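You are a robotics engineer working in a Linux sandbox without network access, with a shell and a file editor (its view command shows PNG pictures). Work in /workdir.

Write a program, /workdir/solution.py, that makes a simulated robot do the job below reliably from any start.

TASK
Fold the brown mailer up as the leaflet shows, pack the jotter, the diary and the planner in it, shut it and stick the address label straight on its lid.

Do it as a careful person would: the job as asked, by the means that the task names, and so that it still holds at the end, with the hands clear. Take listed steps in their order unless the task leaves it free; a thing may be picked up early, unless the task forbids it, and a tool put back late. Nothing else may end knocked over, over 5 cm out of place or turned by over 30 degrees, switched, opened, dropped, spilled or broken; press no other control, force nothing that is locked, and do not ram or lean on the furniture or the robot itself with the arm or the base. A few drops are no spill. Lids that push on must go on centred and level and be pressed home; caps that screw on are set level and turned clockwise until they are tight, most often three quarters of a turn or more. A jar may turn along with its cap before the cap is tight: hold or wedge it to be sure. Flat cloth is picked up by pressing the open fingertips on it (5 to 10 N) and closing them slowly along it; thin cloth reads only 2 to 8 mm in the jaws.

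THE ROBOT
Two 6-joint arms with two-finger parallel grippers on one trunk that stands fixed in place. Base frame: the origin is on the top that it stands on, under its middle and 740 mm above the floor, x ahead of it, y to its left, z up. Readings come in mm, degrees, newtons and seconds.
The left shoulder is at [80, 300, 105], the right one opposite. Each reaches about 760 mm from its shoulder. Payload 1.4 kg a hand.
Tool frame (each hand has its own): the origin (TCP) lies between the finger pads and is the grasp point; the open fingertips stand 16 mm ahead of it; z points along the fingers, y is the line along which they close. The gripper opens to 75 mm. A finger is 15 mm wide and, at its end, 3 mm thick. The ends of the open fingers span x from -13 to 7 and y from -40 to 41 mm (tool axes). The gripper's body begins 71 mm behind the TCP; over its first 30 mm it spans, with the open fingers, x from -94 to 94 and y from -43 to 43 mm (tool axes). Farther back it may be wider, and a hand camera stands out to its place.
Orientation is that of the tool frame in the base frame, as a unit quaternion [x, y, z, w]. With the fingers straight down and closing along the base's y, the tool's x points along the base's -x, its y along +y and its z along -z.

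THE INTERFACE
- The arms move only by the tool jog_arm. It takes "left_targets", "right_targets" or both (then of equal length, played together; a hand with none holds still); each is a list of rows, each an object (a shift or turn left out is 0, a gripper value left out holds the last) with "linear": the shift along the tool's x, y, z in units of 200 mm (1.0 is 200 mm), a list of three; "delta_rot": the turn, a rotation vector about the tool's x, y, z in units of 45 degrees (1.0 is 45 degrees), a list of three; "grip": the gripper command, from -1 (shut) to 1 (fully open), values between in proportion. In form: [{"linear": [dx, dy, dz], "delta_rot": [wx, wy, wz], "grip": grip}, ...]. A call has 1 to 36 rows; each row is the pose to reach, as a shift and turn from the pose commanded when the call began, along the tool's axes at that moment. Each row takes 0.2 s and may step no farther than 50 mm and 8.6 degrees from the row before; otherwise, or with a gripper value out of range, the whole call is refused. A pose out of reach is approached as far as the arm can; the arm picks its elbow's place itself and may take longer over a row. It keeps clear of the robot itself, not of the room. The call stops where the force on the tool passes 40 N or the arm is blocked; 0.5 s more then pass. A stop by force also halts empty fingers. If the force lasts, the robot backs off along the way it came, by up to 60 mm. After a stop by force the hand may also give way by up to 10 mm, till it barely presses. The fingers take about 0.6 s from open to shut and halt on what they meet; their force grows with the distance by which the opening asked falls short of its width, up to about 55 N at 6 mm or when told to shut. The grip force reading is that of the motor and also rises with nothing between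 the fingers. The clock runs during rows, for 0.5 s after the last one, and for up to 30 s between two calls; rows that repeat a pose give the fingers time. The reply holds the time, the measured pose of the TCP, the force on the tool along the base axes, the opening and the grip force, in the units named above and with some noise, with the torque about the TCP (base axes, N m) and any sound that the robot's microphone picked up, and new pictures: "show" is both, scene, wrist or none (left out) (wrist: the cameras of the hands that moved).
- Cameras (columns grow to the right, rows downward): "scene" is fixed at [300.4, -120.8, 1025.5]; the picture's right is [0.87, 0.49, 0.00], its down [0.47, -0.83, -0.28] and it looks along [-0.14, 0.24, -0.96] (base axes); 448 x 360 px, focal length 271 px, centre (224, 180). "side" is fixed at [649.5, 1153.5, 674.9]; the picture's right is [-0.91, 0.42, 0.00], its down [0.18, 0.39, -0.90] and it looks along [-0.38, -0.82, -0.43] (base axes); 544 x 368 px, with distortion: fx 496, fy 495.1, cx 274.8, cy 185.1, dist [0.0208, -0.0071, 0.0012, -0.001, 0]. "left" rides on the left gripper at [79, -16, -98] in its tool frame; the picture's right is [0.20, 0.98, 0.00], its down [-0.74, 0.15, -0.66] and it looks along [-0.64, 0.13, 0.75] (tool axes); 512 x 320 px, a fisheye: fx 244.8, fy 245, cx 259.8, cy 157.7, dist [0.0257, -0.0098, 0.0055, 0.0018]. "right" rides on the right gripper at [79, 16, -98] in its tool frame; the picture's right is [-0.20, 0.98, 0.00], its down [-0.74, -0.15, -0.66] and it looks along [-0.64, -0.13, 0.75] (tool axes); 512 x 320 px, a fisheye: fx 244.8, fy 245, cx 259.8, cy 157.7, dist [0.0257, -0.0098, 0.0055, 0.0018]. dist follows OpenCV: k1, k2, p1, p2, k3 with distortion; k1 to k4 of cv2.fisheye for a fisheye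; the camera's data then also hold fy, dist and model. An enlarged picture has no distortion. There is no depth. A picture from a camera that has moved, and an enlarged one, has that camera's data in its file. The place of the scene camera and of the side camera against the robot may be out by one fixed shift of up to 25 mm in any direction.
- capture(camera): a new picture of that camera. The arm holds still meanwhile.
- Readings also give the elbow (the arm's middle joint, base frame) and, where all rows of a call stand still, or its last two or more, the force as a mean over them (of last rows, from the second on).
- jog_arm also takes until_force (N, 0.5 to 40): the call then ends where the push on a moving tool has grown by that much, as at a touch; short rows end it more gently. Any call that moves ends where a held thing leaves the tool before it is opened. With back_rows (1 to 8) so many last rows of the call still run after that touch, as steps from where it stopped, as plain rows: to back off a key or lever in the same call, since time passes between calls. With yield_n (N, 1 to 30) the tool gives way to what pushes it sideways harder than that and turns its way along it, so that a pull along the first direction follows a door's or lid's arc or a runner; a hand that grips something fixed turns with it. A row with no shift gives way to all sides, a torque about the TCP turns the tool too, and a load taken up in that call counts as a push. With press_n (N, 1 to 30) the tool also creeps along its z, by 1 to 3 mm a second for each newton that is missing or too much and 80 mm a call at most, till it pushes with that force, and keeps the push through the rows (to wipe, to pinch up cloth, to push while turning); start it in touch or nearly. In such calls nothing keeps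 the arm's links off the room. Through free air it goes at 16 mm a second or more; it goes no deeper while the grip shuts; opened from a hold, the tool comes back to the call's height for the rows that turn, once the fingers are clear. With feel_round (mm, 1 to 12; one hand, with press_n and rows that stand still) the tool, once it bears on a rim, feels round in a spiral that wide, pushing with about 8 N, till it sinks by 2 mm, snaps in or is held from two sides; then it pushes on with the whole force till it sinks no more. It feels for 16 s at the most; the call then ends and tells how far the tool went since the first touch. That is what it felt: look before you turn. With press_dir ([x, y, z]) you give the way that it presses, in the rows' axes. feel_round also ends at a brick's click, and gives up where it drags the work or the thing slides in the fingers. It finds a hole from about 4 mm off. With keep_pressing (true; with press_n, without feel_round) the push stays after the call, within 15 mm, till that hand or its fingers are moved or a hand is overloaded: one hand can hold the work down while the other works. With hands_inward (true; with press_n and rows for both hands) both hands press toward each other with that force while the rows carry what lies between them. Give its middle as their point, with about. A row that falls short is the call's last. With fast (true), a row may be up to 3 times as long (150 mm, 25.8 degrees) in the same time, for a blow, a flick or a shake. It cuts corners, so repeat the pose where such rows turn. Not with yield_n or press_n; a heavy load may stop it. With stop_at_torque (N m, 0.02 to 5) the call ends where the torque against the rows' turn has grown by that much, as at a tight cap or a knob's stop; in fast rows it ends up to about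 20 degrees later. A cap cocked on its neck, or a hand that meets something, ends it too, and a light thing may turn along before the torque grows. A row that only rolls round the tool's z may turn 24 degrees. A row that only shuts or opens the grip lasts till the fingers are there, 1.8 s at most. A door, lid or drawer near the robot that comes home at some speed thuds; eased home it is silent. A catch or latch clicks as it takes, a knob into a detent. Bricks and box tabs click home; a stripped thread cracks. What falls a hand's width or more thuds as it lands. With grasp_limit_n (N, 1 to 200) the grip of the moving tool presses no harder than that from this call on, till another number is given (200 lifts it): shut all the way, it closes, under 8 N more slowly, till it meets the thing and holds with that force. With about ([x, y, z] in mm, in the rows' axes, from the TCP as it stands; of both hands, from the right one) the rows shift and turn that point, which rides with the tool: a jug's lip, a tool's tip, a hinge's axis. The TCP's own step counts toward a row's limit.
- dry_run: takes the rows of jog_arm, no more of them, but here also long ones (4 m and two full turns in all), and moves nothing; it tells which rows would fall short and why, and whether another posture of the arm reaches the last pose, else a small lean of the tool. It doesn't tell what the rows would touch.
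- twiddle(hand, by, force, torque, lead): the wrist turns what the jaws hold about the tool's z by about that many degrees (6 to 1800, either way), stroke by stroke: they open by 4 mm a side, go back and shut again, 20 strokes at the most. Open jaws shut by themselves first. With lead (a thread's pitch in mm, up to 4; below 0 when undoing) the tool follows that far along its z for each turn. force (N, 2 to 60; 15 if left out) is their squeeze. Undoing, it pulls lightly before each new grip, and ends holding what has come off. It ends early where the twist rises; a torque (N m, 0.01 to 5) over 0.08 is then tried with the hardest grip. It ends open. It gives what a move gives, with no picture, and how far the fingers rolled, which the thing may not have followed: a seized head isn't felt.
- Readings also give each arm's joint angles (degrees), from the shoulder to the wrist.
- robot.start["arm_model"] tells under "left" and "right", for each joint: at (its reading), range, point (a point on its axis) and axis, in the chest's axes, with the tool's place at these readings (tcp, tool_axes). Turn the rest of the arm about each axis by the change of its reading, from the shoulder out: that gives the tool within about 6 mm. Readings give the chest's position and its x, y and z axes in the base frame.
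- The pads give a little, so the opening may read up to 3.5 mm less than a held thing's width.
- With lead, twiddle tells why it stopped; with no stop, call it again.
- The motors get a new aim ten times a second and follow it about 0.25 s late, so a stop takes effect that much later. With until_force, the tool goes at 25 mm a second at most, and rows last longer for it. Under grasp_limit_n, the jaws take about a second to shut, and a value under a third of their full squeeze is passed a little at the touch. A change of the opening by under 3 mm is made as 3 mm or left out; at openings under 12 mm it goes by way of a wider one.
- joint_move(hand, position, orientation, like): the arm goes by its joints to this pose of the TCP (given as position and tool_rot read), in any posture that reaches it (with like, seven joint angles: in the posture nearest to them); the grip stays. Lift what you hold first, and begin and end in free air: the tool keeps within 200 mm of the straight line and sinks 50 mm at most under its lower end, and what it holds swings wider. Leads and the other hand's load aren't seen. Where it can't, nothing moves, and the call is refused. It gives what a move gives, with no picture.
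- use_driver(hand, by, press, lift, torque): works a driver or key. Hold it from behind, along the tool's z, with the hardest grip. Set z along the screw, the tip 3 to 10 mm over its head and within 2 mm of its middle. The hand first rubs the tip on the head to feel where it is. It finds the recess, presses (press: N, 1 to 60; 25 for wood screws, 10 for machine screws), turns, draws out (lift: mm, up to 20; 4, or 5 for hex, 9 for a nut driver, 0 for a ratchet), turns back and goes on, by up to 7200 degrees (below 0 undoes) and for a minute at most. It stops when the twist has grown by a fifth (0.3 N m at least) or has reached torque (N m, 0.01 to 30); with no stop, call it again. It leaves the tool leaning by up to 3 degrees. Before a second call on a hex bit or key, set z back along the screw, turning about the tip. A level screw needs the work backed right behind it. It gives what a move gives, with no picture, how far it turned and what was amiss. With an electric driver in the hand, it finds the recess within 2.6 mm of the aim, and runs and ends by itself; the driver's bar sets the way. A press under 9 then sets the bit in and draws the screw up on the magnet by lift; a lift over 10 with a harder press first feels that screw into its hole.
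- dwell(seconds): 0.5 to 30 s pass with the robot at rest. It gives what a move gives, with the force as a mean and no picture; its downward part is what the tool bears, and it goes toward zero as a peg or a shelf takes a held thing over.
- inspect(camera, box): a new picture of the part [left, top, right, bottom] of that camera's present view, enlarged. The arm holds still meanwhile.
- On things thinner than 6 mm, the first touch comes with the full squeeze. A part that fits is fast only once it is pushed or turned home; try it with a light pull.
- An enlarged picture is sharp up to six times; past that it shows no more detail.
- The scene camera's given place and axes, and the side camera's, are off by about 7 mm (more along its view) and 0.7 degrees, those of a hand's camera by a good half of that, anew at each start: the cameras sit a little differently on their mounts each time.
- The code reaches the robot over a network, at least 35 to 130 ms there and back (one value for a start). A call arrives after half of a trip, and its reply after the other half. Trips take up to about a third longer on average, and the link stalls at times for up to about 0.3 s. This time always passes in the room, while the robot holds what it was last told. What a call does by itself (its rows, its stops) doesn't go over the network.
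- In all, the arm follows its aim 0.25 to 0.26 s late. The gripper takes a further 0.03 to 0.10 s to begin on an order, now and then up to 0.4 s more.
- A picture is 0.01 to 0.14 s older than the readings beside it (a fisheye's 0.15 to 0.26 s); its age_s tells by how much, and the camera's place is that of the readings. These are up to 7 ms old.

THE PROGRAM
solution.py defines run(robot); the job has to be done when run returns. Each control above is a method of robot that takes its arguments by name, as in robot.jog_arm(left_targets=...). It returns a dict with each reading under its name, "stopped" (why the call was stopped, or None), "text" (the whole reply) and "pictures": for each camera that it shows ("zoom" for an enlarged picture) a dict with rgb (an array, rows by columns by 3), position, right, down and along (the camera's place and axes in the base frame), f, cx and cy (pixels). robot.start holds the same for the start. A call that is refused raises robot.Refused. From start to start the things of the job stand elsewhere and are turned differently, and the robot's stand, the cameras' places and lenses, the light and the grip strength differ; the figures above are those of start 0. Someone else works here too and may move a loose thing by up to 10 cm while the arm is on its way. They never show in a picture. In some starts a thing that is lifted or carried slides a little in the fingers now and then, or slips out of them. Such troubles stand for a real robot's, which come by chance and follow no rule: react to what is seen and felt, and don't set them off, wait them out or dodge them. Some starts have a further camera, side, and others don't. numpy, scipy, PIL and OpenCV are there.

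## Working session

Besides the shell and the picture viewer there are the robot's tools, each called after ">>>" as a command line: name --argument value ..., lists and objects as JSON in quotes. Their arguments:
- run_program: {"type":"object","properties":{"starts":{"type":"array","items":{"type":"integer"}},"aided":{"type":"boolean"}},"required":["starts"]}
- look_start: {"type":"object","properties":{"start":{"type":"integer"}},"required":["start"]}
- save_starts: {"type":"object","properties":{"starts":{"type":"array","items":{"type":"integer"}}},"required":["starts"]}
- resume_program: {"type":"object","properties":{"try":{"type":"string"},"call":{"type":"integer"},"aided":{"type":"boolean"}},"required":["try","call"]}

Start 0 reads:
clock: 0.0
left_position: [398.6, 297.9, 124.9]
left_tool_rot: [-0.002, 1.0, -0.001, 0.002]
left_contact_force: [0.1, -0.2, 0.5]
left_torque: [0.01, 0.0, -0.03]
left_opening: 75.1
left_grip_force: 0.0
left_joint angles: [0.2, 24.7, 0.0, 74.4, 80.7, 89.9, 0.4]
left_elbow: [190.1, 298.8, 344.9]
right_position: [398.3, -297.9, 130.7]
right_tool_rot: [0.001, 1.0, 0.002, 0.001]
right_contact_force: [0.1, 0.0, 0.2]
right_torque: [-0.02, 0.03, 0.0]
right_opening: 75.1
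right_grip_force: 0.0
right_joint angles: [0.2, 24.9, 0.0, 72.8, 82.2, 89.8, 0.3]
right_elbow: [191.1, -299.0, 345.1]
chest position: [0.1, 0.0, 105.0]
chest axes: [[1.0, 0.0, 0.0], [0.0, 1.0, 0.0], [0.0, 0.0, 1.0]]
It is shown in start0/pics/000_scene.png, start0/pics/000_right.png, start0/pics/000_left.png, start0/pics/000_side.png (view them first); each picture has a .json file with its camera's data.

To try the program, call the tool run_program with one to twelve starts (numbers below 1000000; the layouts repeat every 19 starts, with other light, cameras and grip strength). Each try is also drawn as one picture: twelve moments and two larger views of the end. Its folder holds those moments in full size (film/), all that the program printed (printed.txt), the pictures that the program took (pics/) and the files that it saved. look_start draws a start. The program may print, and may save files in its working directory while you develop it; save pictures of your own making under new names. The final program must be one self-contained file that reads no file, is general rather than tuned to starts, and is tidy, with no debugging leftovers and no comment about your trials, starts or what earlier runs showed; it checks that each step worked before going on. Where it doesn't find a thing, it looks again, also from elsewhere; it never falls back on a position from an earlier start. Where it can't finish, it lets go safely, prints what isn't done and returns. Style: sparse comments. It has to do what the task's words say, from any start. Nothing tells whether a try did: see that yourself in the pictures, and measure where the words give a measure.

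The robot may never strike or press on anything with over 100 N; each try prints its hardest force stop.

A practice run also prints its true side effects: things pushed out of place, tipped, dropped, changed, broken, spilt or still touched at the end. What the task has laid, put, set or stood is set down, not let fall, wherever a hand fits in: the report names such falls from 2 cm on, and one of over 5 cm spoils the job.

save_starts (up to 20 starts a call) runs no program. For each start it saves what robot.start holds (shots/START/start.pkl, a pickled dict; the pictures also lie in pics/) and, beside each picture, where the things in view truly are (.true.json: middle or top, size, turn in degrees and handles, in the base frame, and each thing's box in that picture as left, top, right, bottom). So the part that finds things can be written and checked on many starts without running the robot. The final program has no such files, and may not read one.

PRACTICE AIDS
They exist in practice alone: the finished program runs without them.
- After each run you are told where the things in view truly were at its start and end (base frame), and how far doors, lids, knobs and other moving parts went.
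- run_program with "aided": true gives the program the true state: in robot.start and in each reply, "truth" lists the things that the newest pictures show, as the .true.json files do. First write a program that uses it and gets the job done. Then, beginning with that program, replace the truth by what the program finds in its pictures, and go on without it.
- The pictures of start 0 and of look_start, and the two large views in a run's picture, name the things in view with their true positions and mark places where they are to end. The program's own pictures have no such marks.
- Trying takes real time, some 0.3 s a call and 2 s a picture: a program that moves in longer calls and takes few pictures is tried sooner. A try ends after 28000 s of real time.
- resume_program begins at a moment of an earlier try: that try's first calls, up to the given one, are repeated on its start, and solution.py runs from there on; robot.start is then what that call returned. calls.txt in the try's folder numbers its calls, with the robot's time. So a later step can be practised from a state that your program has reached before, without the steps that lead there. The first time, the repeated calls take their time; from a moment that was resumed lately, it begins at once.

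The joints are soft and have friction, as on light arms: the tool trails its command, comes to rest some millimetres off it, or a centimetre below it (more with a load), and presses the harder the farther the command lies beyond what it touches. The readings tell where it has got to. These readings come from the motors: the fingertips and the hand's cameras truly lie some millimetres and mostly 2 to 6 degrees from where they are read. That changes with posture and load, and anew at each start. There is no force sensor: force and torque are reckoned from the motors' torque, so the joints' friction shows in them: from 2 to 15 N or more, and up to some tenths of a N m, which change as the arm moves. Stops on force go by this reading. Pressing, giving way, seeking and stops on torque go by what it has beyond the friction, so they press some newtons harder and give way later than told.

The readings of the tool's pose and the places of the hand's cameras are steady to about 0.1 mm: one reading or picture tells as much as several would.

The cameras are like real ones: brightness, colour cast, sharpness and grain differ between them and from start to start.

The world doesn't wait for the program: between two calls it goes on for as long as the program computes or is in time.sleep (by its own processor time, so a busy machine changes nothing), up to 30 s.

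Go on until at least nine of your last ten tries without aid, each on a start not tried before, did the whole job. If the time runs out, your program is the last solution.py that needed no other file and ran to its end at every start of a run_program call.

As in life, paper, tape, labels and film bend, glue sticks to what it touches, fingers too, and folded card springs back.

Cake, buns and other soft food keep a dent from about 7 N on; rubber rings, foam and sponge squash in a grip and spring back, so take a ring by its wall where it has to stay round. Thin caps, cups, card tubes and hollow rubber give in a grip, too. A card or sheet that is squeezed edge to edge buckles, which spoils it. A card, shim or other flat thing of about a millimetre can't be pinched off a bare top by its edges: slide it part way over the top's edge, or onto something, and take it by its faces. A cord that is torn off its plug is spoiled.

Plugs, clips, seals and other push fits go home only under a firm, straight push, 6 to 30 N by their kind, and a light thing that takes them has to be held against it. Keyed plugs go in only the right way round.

```bash
cd /workdir; ls -laR . | head -50; nproc; free -g; python3 -c "import numpy, scipy, cv2, PIL; print(numpy.__version__, scipy.__version__, cv2.__version__, PIL.__version__)"; for f in start0/pics/*.json; do echo $f; cat $f; echo; done
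```

```text
.:
total 16
drwxr-xr-x  4 agent agent 4096 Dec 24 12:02 .
drwxr-xr-x 22 root  root  4096 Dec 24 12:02 ..
drwxr-xr-x  2 agent agent 4096 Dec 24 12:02 pics
drwxr-xr-x  3 agent agent 4096 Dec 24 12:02 start0

./pics:
total 8
drwxr-xr-x 2 agent agent 4096 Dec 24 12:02 .
drwxr-xr-x 4 agent agent 4096 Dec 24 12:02 ..

./start0:
total 12
drwxr-xr-x 3 agent agent 4096 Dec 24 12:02 .
drwxr-xr-x 4 agent agent 4096 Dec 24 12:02 ..
drwxr-xr-x 2 agent agent 4096 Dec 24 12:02 pics

./start0/pics:
total 1056
drwxr-xr-x 2 agent agent   4096 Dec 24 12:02 .
drwxr-xr-x 3 agent agent   4096 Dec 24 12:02 ..
-rw-r--r-- 1 agent agent    270 Jan  1  1970 000_left.json
-rw-r--r-- 1 agent agent 214986 Jan  1  1970 000_left.png
-rw-r--r-- 1 agent agent    271 Jan  1  1970 000_right.json
-rw-r--r-- 1 agent agent 243441 Jan  1  1970 000_right.png
-rw-r--r-- 1 agent agent    196 Jan  1  1970 000_scene.json
-rw-r--r-- 1 agent agent 278595 Jan  1  1970 000_scene.png
-rw-r--r-- 1 agent agent    273 Jan  1  1970 000_side.json
-rw-r--r-- 1 agent agent 309565 Jan  1  1970 000_side.png
2
               total        used        free      shared  buff/cache   available
Mem:               3           0           3           0           0           3
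Swap:              0           0           0
2.3.5 1.16.1 4.12.0 12.3.0
start0/pics/000_left.json
{"position": [319.5, 281.5, 223.1], "right": [-0.206, 0.9785, -0.0042], "down": [0.7356, 0.1577, 0.6589], "along": [0.6454, 0.1327, -0.7522], "f": 244.8, "cx": 259.8, "cy": 157.7, "fy": 245.0, "dist": [0.0257, -0.0098, 0.0055, 0.0018], "model": "fisheye", "age_s": 0.22}
start0/pics/000_right.json
{"position": [319.4, -281.7, 228.9], "right": [0.2037, 0.979, 0.0028], "down": [0.7366, -0.1552, 0.6583], "along": [0.6449, -0.132, -0.7527], "f": 244.8, "cx": 259.8, "cy": 157.7, "fy": 245.0, "dist": [0.0257, -0.0098, 0.0055, 0.0018], "model": "fisheye", "age_s": 0.224}
start0/pics/000_scene.json
{"position": [300.4, -120.8, 1025.5], "right": [0.8692, 0.4944, 0.0], "down": [0.4746, -0.8346, -0.2797], "along": [-0.1383, 0.2431, -0.9601], "f": 270.9, "cx": 224.0, "cy": 180.0, "age_s": 0.074}
start0/pics/000_side.json
{"position": [649.5, 1153.5, 674.9], "right": [-0.9071, 0.4209, 0.0], "down": [0.1817, 0.3916, -0.902], "along": [-0.3796, -0.8183, -0.4317], "f": 496.0, "cx": 274.8, "cy": 185.1, "fy": 495.1, "dist": [0.0208, -0.0071, 0.0012, -0.001, 0], "model": "radial", "age_s": 0.045}
```

View /workdir/start0/pics/000_scene.png

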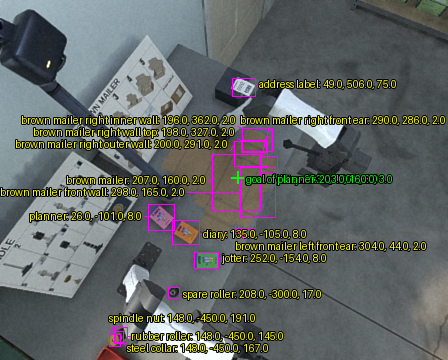

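View /workdir/start0/pics/000_right.png

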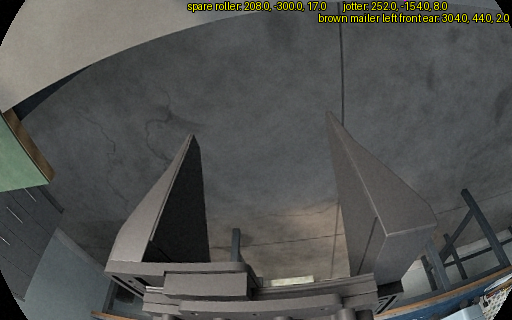

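View /workdir/start0/pics/000_left.png

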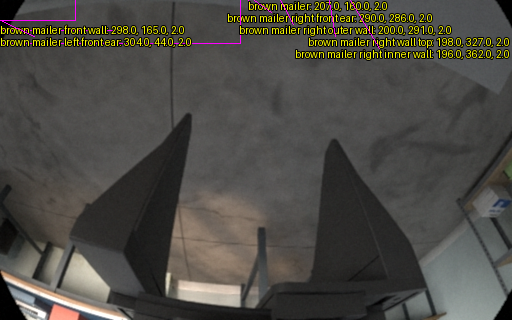

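View /workdir/start0/pics/000_side.png

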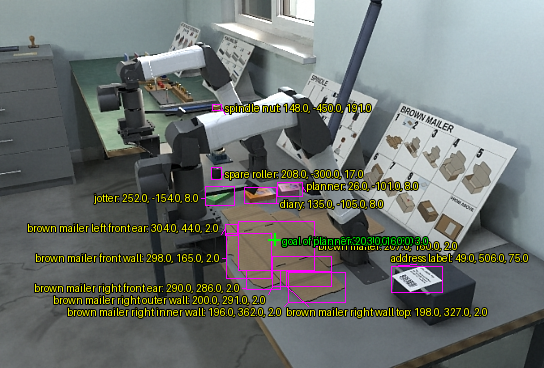

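>>> save_starts --starts '[0,1,2,3,4,5,6,7,8,9,10,11,12,13,14,15,16,17,18]'

```text
shots/0: start.pkl, pics/000_scene.true.json, pics/000_right.true.json, pics/000_left.true.json, pics/000_side.true.json
shots/1: start.pkl, pics/000_scene.true.json, pics/000_right.true.json, pics/000_left.true.json, pics/000_side.true.json
shots/2: start.pkl, pics/000_scene.true.json, pics/000_right.true.json, pics/000_left.true.json, pics/000_side.true.json
shots/3: start.pkl, pics/000_scene.true.json, pics/000_right.true.json, pics/000_left.true.json, pics/000_side.true.json
shots/4: start.pkl, pics/000_scene.true.json, pics/000_right.true.json, pics/000_left.true.json, pics/000_side.true.json
shots/5: start.pkl, pics/000_scene.true.json, pics/000_right.true.json, pics/000_left.true.json, pics/000_side.true.json
shots/6: start.pkl, pics/000_scene.true.json, pics/000_right.true.json, pics/000_left.true.json, pics/000_side.true.json
shots/7: start.pkl, pics/000_scene.true.json, pics/000_right.true.json, pics/000_left.true.json, pics/000_side.true.json
shots/8: start.pkl, pics/000_scene.true.json, pics/000_right.true.json, pics/000_left.true.json, pics/000_side.true.json
shots/9: start.pkl, pics/000_scene.true.json, pics/000_right.true.json, pics/000_left.true.json, pics/000_side.true.json
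shots/10: start.pkl, pics/000_scene.true.json, pics/000_right.true.json, pics/000_left.true.json, pics/000_side.true.json
shots/11: start.pkl, pics/000_scene.true.json, pics/000_right.true.json, pics/000_left.true.json, pics/000_side.true.json
shots/12: start.pkl, pics/000_scene.true.json, pics/000_right.true.json, pics/000_left.true.json, pics/000_side.true.json
shots/13: start.pkl, pics/000_scene.true.json, pics/000_right.true.json, pics/000_left.true.json, pics/000_side.true.json
shots/14: start.pkl, pics/000_scene.true.json, pics/000_right.true.json, pics/000_left.true.json, pics/000_side.true.json
shots/15: start.pkl, pics/000_scene.true.json, pics/000_right.true.json, pics/000_left.true.json, pics/000_side.true.json
shots/16: start.pkl, pics/000_scene.true.json, pics/000_right.true.json, pics/000_left.true.json, pics/000_side.true.json
shots/17: start.pkl, pics/000_scene.true.json, pics/000_right.true.json, pics/000_left.true.json, pics/000_side.true.json
shots/18: start.pkl, pics/000_scene.true.json, pics/000_right.true.json, pics/000_left.true.json, pics/000_side.true.json
```

```bash
cd /workdir; ls -R shots/0 shots/1; cat shots/0/pics/000_scene.true.json; echo; cat shots/0/pics/000_side.true.json; echo; python3 -c "
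import pickle
s=pickle.load(open('shots/0/start.pkl','rb'))
for k,v in s.items():
    if k=='pictures':
        for c,p in v.items(): print(c,{a:(b if a!='rgb' else b.shape) for a,b in p.items()})
    else: print(k,':',v)
"
```

```text
shots/0:
pics
start.pkl

shots/0/pics:
000_left.json
000_left.png
000_left.true.json
000_right.json
000_right.png
000_right.true.json
000_scene.json
000_scene.png
000_scene.true.json
000_side.json
000_side.png
000_side.true.json

shots/1:
pics
start.pkl

shots/1/pics:
000_left.json
000_left.png
000_left.true.json
000_right.json
000_right.png
000_right.true.json
000_scene.json
000_scene.png
000_scene.true.json
000_side.json
000_side.png
000_side.true.json
{"time_s": 0.0, "things": [{"name": "brown mailer", "centre": [207.0, 160.0, 2.0], "size": [196.0, 118.0, 3.0], "yaw": 93.0, "tilt": 0, "foot_top_z": [0.0, 3.0], "box": [212, 154, 260, 210]}, {"name": "jotter", "centre": [252.0, -154.0, 8.0], "size": [54.0, 85.0, 16.0], "yaw": 119.0, "tilt": 0, "foot_top_z": [0.0, 16.0], "box": [194, 252, 218, 268]}, {"name": "brown mailer inside", "top": [203.0, 160.0, 3.0], "size": [152.0, 91.0], "yaw": 93.0}, {"name": "diary", "centre": [135.0, -105.0, 8.0], "size": [54.0, 85.0, 16.0], "yaw": 88.0, "tilt": 0, "foot_top_z": [0.0, 16.0], "box": [172, 220, 199, 244]}, {"name": "planner", "centre": [26.0, -101.0, 8.0], "size": [54.0, 85.0, 16.0], "yaw": 79.0, "tilt": 0, "foot_top_z": [0.0, 16.0], "box": [148, 204, 174, 230]}, {"name": "address label", "centre": [49.0, 506.0, 75.0], "size": [58.0, 80.0, 0.0], "yaw": 91.0, "tilt": 0, "foot_top_z": [75.0, 76.0], "box": [232, 78, 255, 96]}, {"name": "brown mailer right front ear", "centre": [290.0, 286.0, 2.0], "handles": [[285.0, 306.0, 2.0]], "moves": "turns", "axis": [1.0, 0.05, 0.0], "pivot": [294.0, 260.0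, 2.0], "now": -0.0, "shut_open": [90.0, 0.0], "box": [261, 156, 277, 173]}, {"name": "brown mailer front wall", "centre": [298.0, 165.0, 2.0], "moves": "turns", "axis": [0.05, -1.0, 0.0], "pivot": [266.0, 163.0, 2.0], "now": 0.0, "shut_open": [90.0, 0.0], "box": [240, 167, 275, 217]}, {"name": "spare roller", "centre": [208.0, -300.0, 17.0], "size": [32.0, 32.0, 34.0], "yaw": 90.0, "tilt": 0, "foot_top_z": [0.0, 34.0], "box": [168, 287, 179, 298]}, {"name": "brown mailer right outer wall", "centre": [200.0, 291.0, 2.0], "moves": "turns", "axis": [1.0, 0.05, 0.0], "pivot": [202.0, 258.0, 2.0], "now": -0.0, "shut_open": [90.0, 0.0], "box": [234, 141, 267, 166]}, {"name": "brown mailer right wall top", "centre": [198.0, 327.0, 2.0], "moves": "turns", "axis": [1.0, 0.05, 0.0], "pivot": [198.0, 323.0, 2.0], "now": 0.0, "shut_open": [90.0, 0.0], "box": [241, 140, 266, 152]}, {"name": "brown mailer right inner wall", "centre": [196.0, 362.0, 2.0], "handles": [[195.0, 386.0, 2.0]], "moves": "turns", "axis": [1.0, 0.05, 0.0], "pivot": [198.0, 330.0, 2.0], "now": 0.0, "shut_open": [90.0, 0.0], "box": [242, 128, 272, 151]}, {"name": "rubber roller", "centre": [148.0, -450.0, 145.0], "size": [32.0, 32.0, 34.0], "yaw": 90.0, "tilt": 0, "foot_top_z": [128.0, 162.0], "box": [114, 327, 127, 343]}, {"name": "steel collar", "centre": [148.0, -450.0, 167.0], "size": [26.0, 25.0, 10.0], "yaw": 90.0, "tilt": 0, "foot_top_z": [162.0, 172.0], "box": [115, 331, 123, 342]}, {"name": "brown mailer left front ear", "centre": [304.0, 44.0, 2.0], "handles": [[301.0, 23.0, 2.0]], "moves": "turns", "axis": [-1.0, -0.05, 0.0], "pivot": [304.0, 70.0, 2.0], "now": -0.0, "shut_open": [90.0, 0.0], "box": [235, 210, 255, 228]}, {"name": "spindle nut", "centre": [148.0, -450.0, 191.0], "size": [28.0, 28.0,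 14.0], "yaw": 90.0, "tilt": 0, "foot_top_z": [184.0, 198.0], "box": [109, 334, 120, 346]}]}
{"time_s": 0.0, "things": [{"name": "brown mailer", "centre": [207.0, 160.0, 2.0], "size": [196.0, 118.0, 3.0], "yaw": 93.0, "tilt": 0, "foot_top_z": [0.0, 3.0], "box": [238, 221, 314, 270]}, {"name": "jotter", "centre": [252.0, -154.0, 8.0], "size": [54.0, 85.0, 16.0], "yaw": 119.0, "tilt": 0, "foot_top_z": [0.0, 16.0], "box": [205, 186, 234, 205]}, {"name": "brown mailer inside", "top": [203.0, 160.0, 3.0], "size": [152.0, 91.0], "yaw": 93.0}, {"name": "diary", "centre": [135.0, -105.0, 8.0], "size": [54.0, 85.0, 16.0], "yaw": 88.0, "tilt": 0, "foot_top_z": [0.0, 16.0], "box": [244, 187, 276, 203]}, {"name": "planner", "centre": [26.0, -101.0, 8.0], "size": [54.0, 85.0, 16.0], "yaw": 79.0, "tilt": 0, "foot_top_z": [0.0, 16.0], "box": [277, 182, 302, 196]}, {"name": "address label", "centre": [49.0, 506.0, 75.0], "size": [58.0, 80.0, 0.0], "yaw": 91.0, "tilt": 0, "foot_top_z": [75.0, 76.0], "box": [391, 266, 442, 292]}, {"name": "brown mailer right front ear", "centre": [290.0, 286.0, 2.0], "handles": [[285.0, 306.0, 2.0]], "moves": "turns", "axis": [1.0, 0.05, 0.0], "pivot": [294.0, 260.0, 2.0], "now": -0.0, "shut_open": [90.0, 0.0], "box": [246, 270, 280, 289]}, {"name": "brown mailer front wall", "centre": [298.0, 165.0, 2.0], "moves": "turns", "axis": [0.05, -1.0, 0.0], "pivot": [266.0, 163.0, 2.0], "now": 0.0, "shut_open": [90.0, 0.0], "box": [226, 233, 271, 278]}, {"name": "spare roller", "centre": [208.0, -300.0, 17.0], "size": [32.0, 32.0, 34.0], "yaw": 90.0, "tilt": 0, "foot_top_z": [0.0, 34.0], "box": [211, 167, 221, 179]}, {"name": "brown mailer right outer wall", "centre": [200.0, 291.0, 2.0], "moves": "turns", "axis": [1.0, 0.05, 0.0], "pivot": [202.0, 258.0, 2.0],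 "now": -0.0, "shut_open": [90.0, 0.0], "box": [272, 256, 331, 286]}, {"name": "brown mailer right wall top", "centre": [198.0, 327.0, 2.0], "moves": "turns", "axis": [1.0, 0.05, 0.0], "pivot": [198.0, 323.0, 2.0], "now": 0.0, "shut_open": [90.0, 0.0], "box": [286, 271, 331, 286]}, {"name": "brown mailer right inner wall", "centre": [196.0, 362.0, 2.0], "handles": [[195.0, 386.0, 2.0]], "moves": "turns", "axis": [1.0, 0.05, 0.0], "pivot": [198.0, 330.0, 2.0], "now": 0.0, "shut_open": [90.0, 0.0], "box": [288, 272, 345, 302]}, {"name": "rubber roller", "centre": [148.0, -450.0, 145.0], "size": [32.0, 32.0, 34.0], "yaw": 90.0, "tilt": 0, "foot_top_z": [128.0, 162.0]}, {"name": "steel collar", "centre": [148.0, -450.0, 167.0], "size": [26.0, 25.0, 10.0], "yaw": 90.0, "tilt": 0, "foot_top_z": [162.0, 172.0]}, {"name": "brown mailer left front ear", "centre": [304.0, 44.0, 2.0], "handles": [[301.0, 23.0, 2.0]], "moves": "turns", "axis": [-1.0, -0.05, 0.0], "pivot": [304.0, 70.0, 2.0], "now": -0.0, "shut_open": [90.0, 0.0], "box": [225, 224, 237, 235]}, {"name": "spindle nut", "centre": [148.0, -450.0, 191.0], "size": [28.0, 28.0, 14.0], "yaw": 90.0, "tilt": 0, "foot_top_z": [184.0, 198.0], "box": [212, 104, 221, 110]}]}
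stopped : None
text : clock: 0.0
left_position: [398.6, 297.9, 124.9]
left_tool_rot: [-0.002, 1.0, -0.001, 0.002]
left_contact_force: [0.1, -0.2, 0.5]
left_torque: [0.01, 0.0, -0.03]
left_opening: 75.1
left_grip_force: 0.0
left_joint angles: [0.2, 24.7, 0.0, 74.4, 80.7, 89.9, 0.4]
left_elbow: [190.1, 298.8, 344.9]
right_position: [398.3, -297.9, 130.7]
right_tool_rot: [0.001, 1.0, 0.002, 0.001]
right_contact_force: [0.1, 0.0, 0.2]
right_torque: [-0.02, 0.03, 0.0]
right_opening: 75.1
right_grip_force: 0.0
right_joint angles: [0.2, 24.9, 0.0, 72.8, 82.2, 89.8, 0.3]
right_elbow: [191.1, -299.0, 345.1]
chest position: [0.1, 0.0, 105.0]
chest axes: [[1.0, 0.0, 0.0], [0.0, 1.0, 0.0], [0.0, 0.0, 1.0]]
clock : 0.0
left_position : [398.6, 297.9, 124.9]
left_tool_rot : [-0.002, 1.0, -0.001, 0.002]
left_contact_force : [0.1, -0.2, 0.5]
left_torque : [0.01, 0.0, -0.03]
left_opening : 75.1
left_grip_force : 0.0
left_joint angles : [0.2, 24.7, 0.0, 74.4, 80.7, 89.9, 0.4]
left_elbow : [190.1, 298.8, 344.9]
right_position : [398.3, -297.9, 130.7]
right_tool_rot : [0.001, 1.0, 0.002, 0.001]
right_contact_force : [0.1, 0.0, 0.2]
right_torque : [-0.02, 0.03, 0.0]
right_opening : 75.1
right_grip_force : 0.0
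right_joint angles : [0.2, 24.9, 0.0, 72.8, 82.2, 89.8, 0.3]
right_elbow : [191.1, -299.0, 345.1]
chest position : [0.1, 0.0, 105.0]
chest axes : [[1.0, 0.0, 0.0], [0.0, 1.0, 0.0], [0.0, 0.0, 1.0]]
scene {'position': array([ 300.4, -120.8, 1025.5]), 'right': array([0.8692, 0.4944, 0.    ]), 'down': array([ 0.4746, -0.8346, -0.2797]), 'along': array([-0.1383,  0.2431, -0.9601]), 'f': 270.9, 'cx': 224.0, 'cy': 180.0, 'age_s': 0.074, 'rgb': (360, 448, 3)}
right {'position': array([ 319.4, -281.7,  228.9]), 'right': array([0.2037, 0.979 , 0.0028]), 'down': array([ 0.7366, -0.1552,  0.6583]), 'along': array([ 0.6449, -0.132 , -0.7527]), 'f': 244.8, 'cx': 259.8, 'cy': 157.7, 'fy': 245.0, 'dist': array([ 0.0257, -0.0098,  0.0055,  0.0018]), 'model': 'fisheye', 'age_s': 0.224, 'rgb': (320, 512, 3)}
left {'position': array([319.5, 281.5, 223.1]), 'right': array([-0.206 ,  0.9785, -0.0042]), 'down': array([0.7356, 0.1577, 0.6589]), 'along': array([ 0.6454,  0.1327, -0.7522]), 'f': 244.8, 'cx': 259.8, 'cy': 157.7, 'fy': 245.0, 'dist': array([ 0.0257, -0.0098,  0.0055,  0.0018]), 'model': 'fisheye', 'age_s': 0.22, 'rgb': (320, 512, 3)}
side {'position': array([ 649.5, 1153.5,  674.9]), 'right': array([-0.9071,  0.4209,  0.    ]), 'down': array([ 0.1817,  0.3916, -0.902 ]), 'along': array([-0.3796, -0.8183, -0.4317]), 'f': 496.0, 'cx': 274.8, 'cy': 185.1, 'fy': 495.1, 'dist': array([ 0.0208, -0.0071,  0.0012, -0.001 ,  0.    ]), 'model': 'radial', 'age_s': 0.045, 'rgb': (368, 544, 3)}
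arm_model : {'left': {'at': [0.21, 24.71, 0.0, 74.39, 80.7, 89.85, 0.38], 'range': [[-148.0, 173.0], [-88.0, 118.0], [0.0, 0.0], [2.0, 175.0], [-88.0, 88.0], [2.0, 178.0], [-118.0, 118.0]], 'point': [[60.0, 300.0, -40.9], [80.0, 299.9, 0.0], [80.0, 299.9, 0.0], [190.4, 299.5, 239.9], [441.8, 298.6, 260.3], [481.5, 298.4, 186.5], [442.2, 298.5, 151.0]], 'axis': [[0.0, 0.0, -1.0], [0.0037, 1.0, 0.0], [0.0, 0.0, 0.0], [0.0037, 1.0, 0.0], [0.0037, 1.0, 0.0], [1.0, -0.0037, 0.0035], [-0.0035, 0.0026, 1.0]], 'slides': [False, False, False, False, False, False, False], 'tcp': [398.6, 298.0, 19.9], 'tool_axes': [[-1.0, -0.0029, -0.0035], [-0.0029, 1.0, -0.0026], [0.0035, -0.0026, -1.0]]}, 'right': {'at': [0.25, 24.88, 0.0, 72.83, 82.16, 89.82, 0.32], 'range': [[-148.0, 173.0], [-88.0, 118.0], [0.0, 0.0], [2.0, 175.0], [-88.0, 88.0], [2.0, 178.0], [-118.0, 118.0]], 'point': [[60.0, -300.0, -40.9], [80.0, -299.9, 0.0], [80.0, -299.9, 0.0], [191.1, -299.4, 239.5], [441.9, -298.3, 266.1], [481.6, -298.2, 192.2], [442.2, -298.3, 156.8]], 'axis': [[0.0, 0.0, 1.0], [-0.0043, 1.0, 0.0], [0.0, 0.0, 0.0], [-0.0043, 1.0, 0.0], [-0.0043, 1.0, 0.0], [-1.0, -0.0043, -0.0022], [0.0022, 0.0031, -1.0]], 'slides': [False, False, False, False, False, False, False], 'tcp': [398.4, -297.8, 25.7], 'tool_axes': [[-1.0, 0.0013, -0.0022], [0.0013, 1.0, 0.0031], [0.0022, 0.0031, -1.0]]}}
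```

```bash
cd /workdir; mkdir -p v; python3 -c "
from PIL import Image
a=Image.open('shots/0/pics/000_scene.png'); a.resize((a.width*3,a.height*3),Image.LANCZOS).save('v/a.png')
a=Image.open('shots/0/pics/000_side.png'); a.resize((a.width*3,a.height*3),Image.LANCZOS).save('v/b.png')
ims=[Image.open(f'shots/{i}/pics/000_scene.png') for i in range(19)]
for k in range(2):
    W=Image.new('RGB',(448*4,360*3))
    for j,im in enumerate(ims[k*10:k*10+10]): W.paste(im,((j%4)*448,(j//4)*360))
    W.save(f'v/m{k}.png')
"
```

```text
(no output)
```

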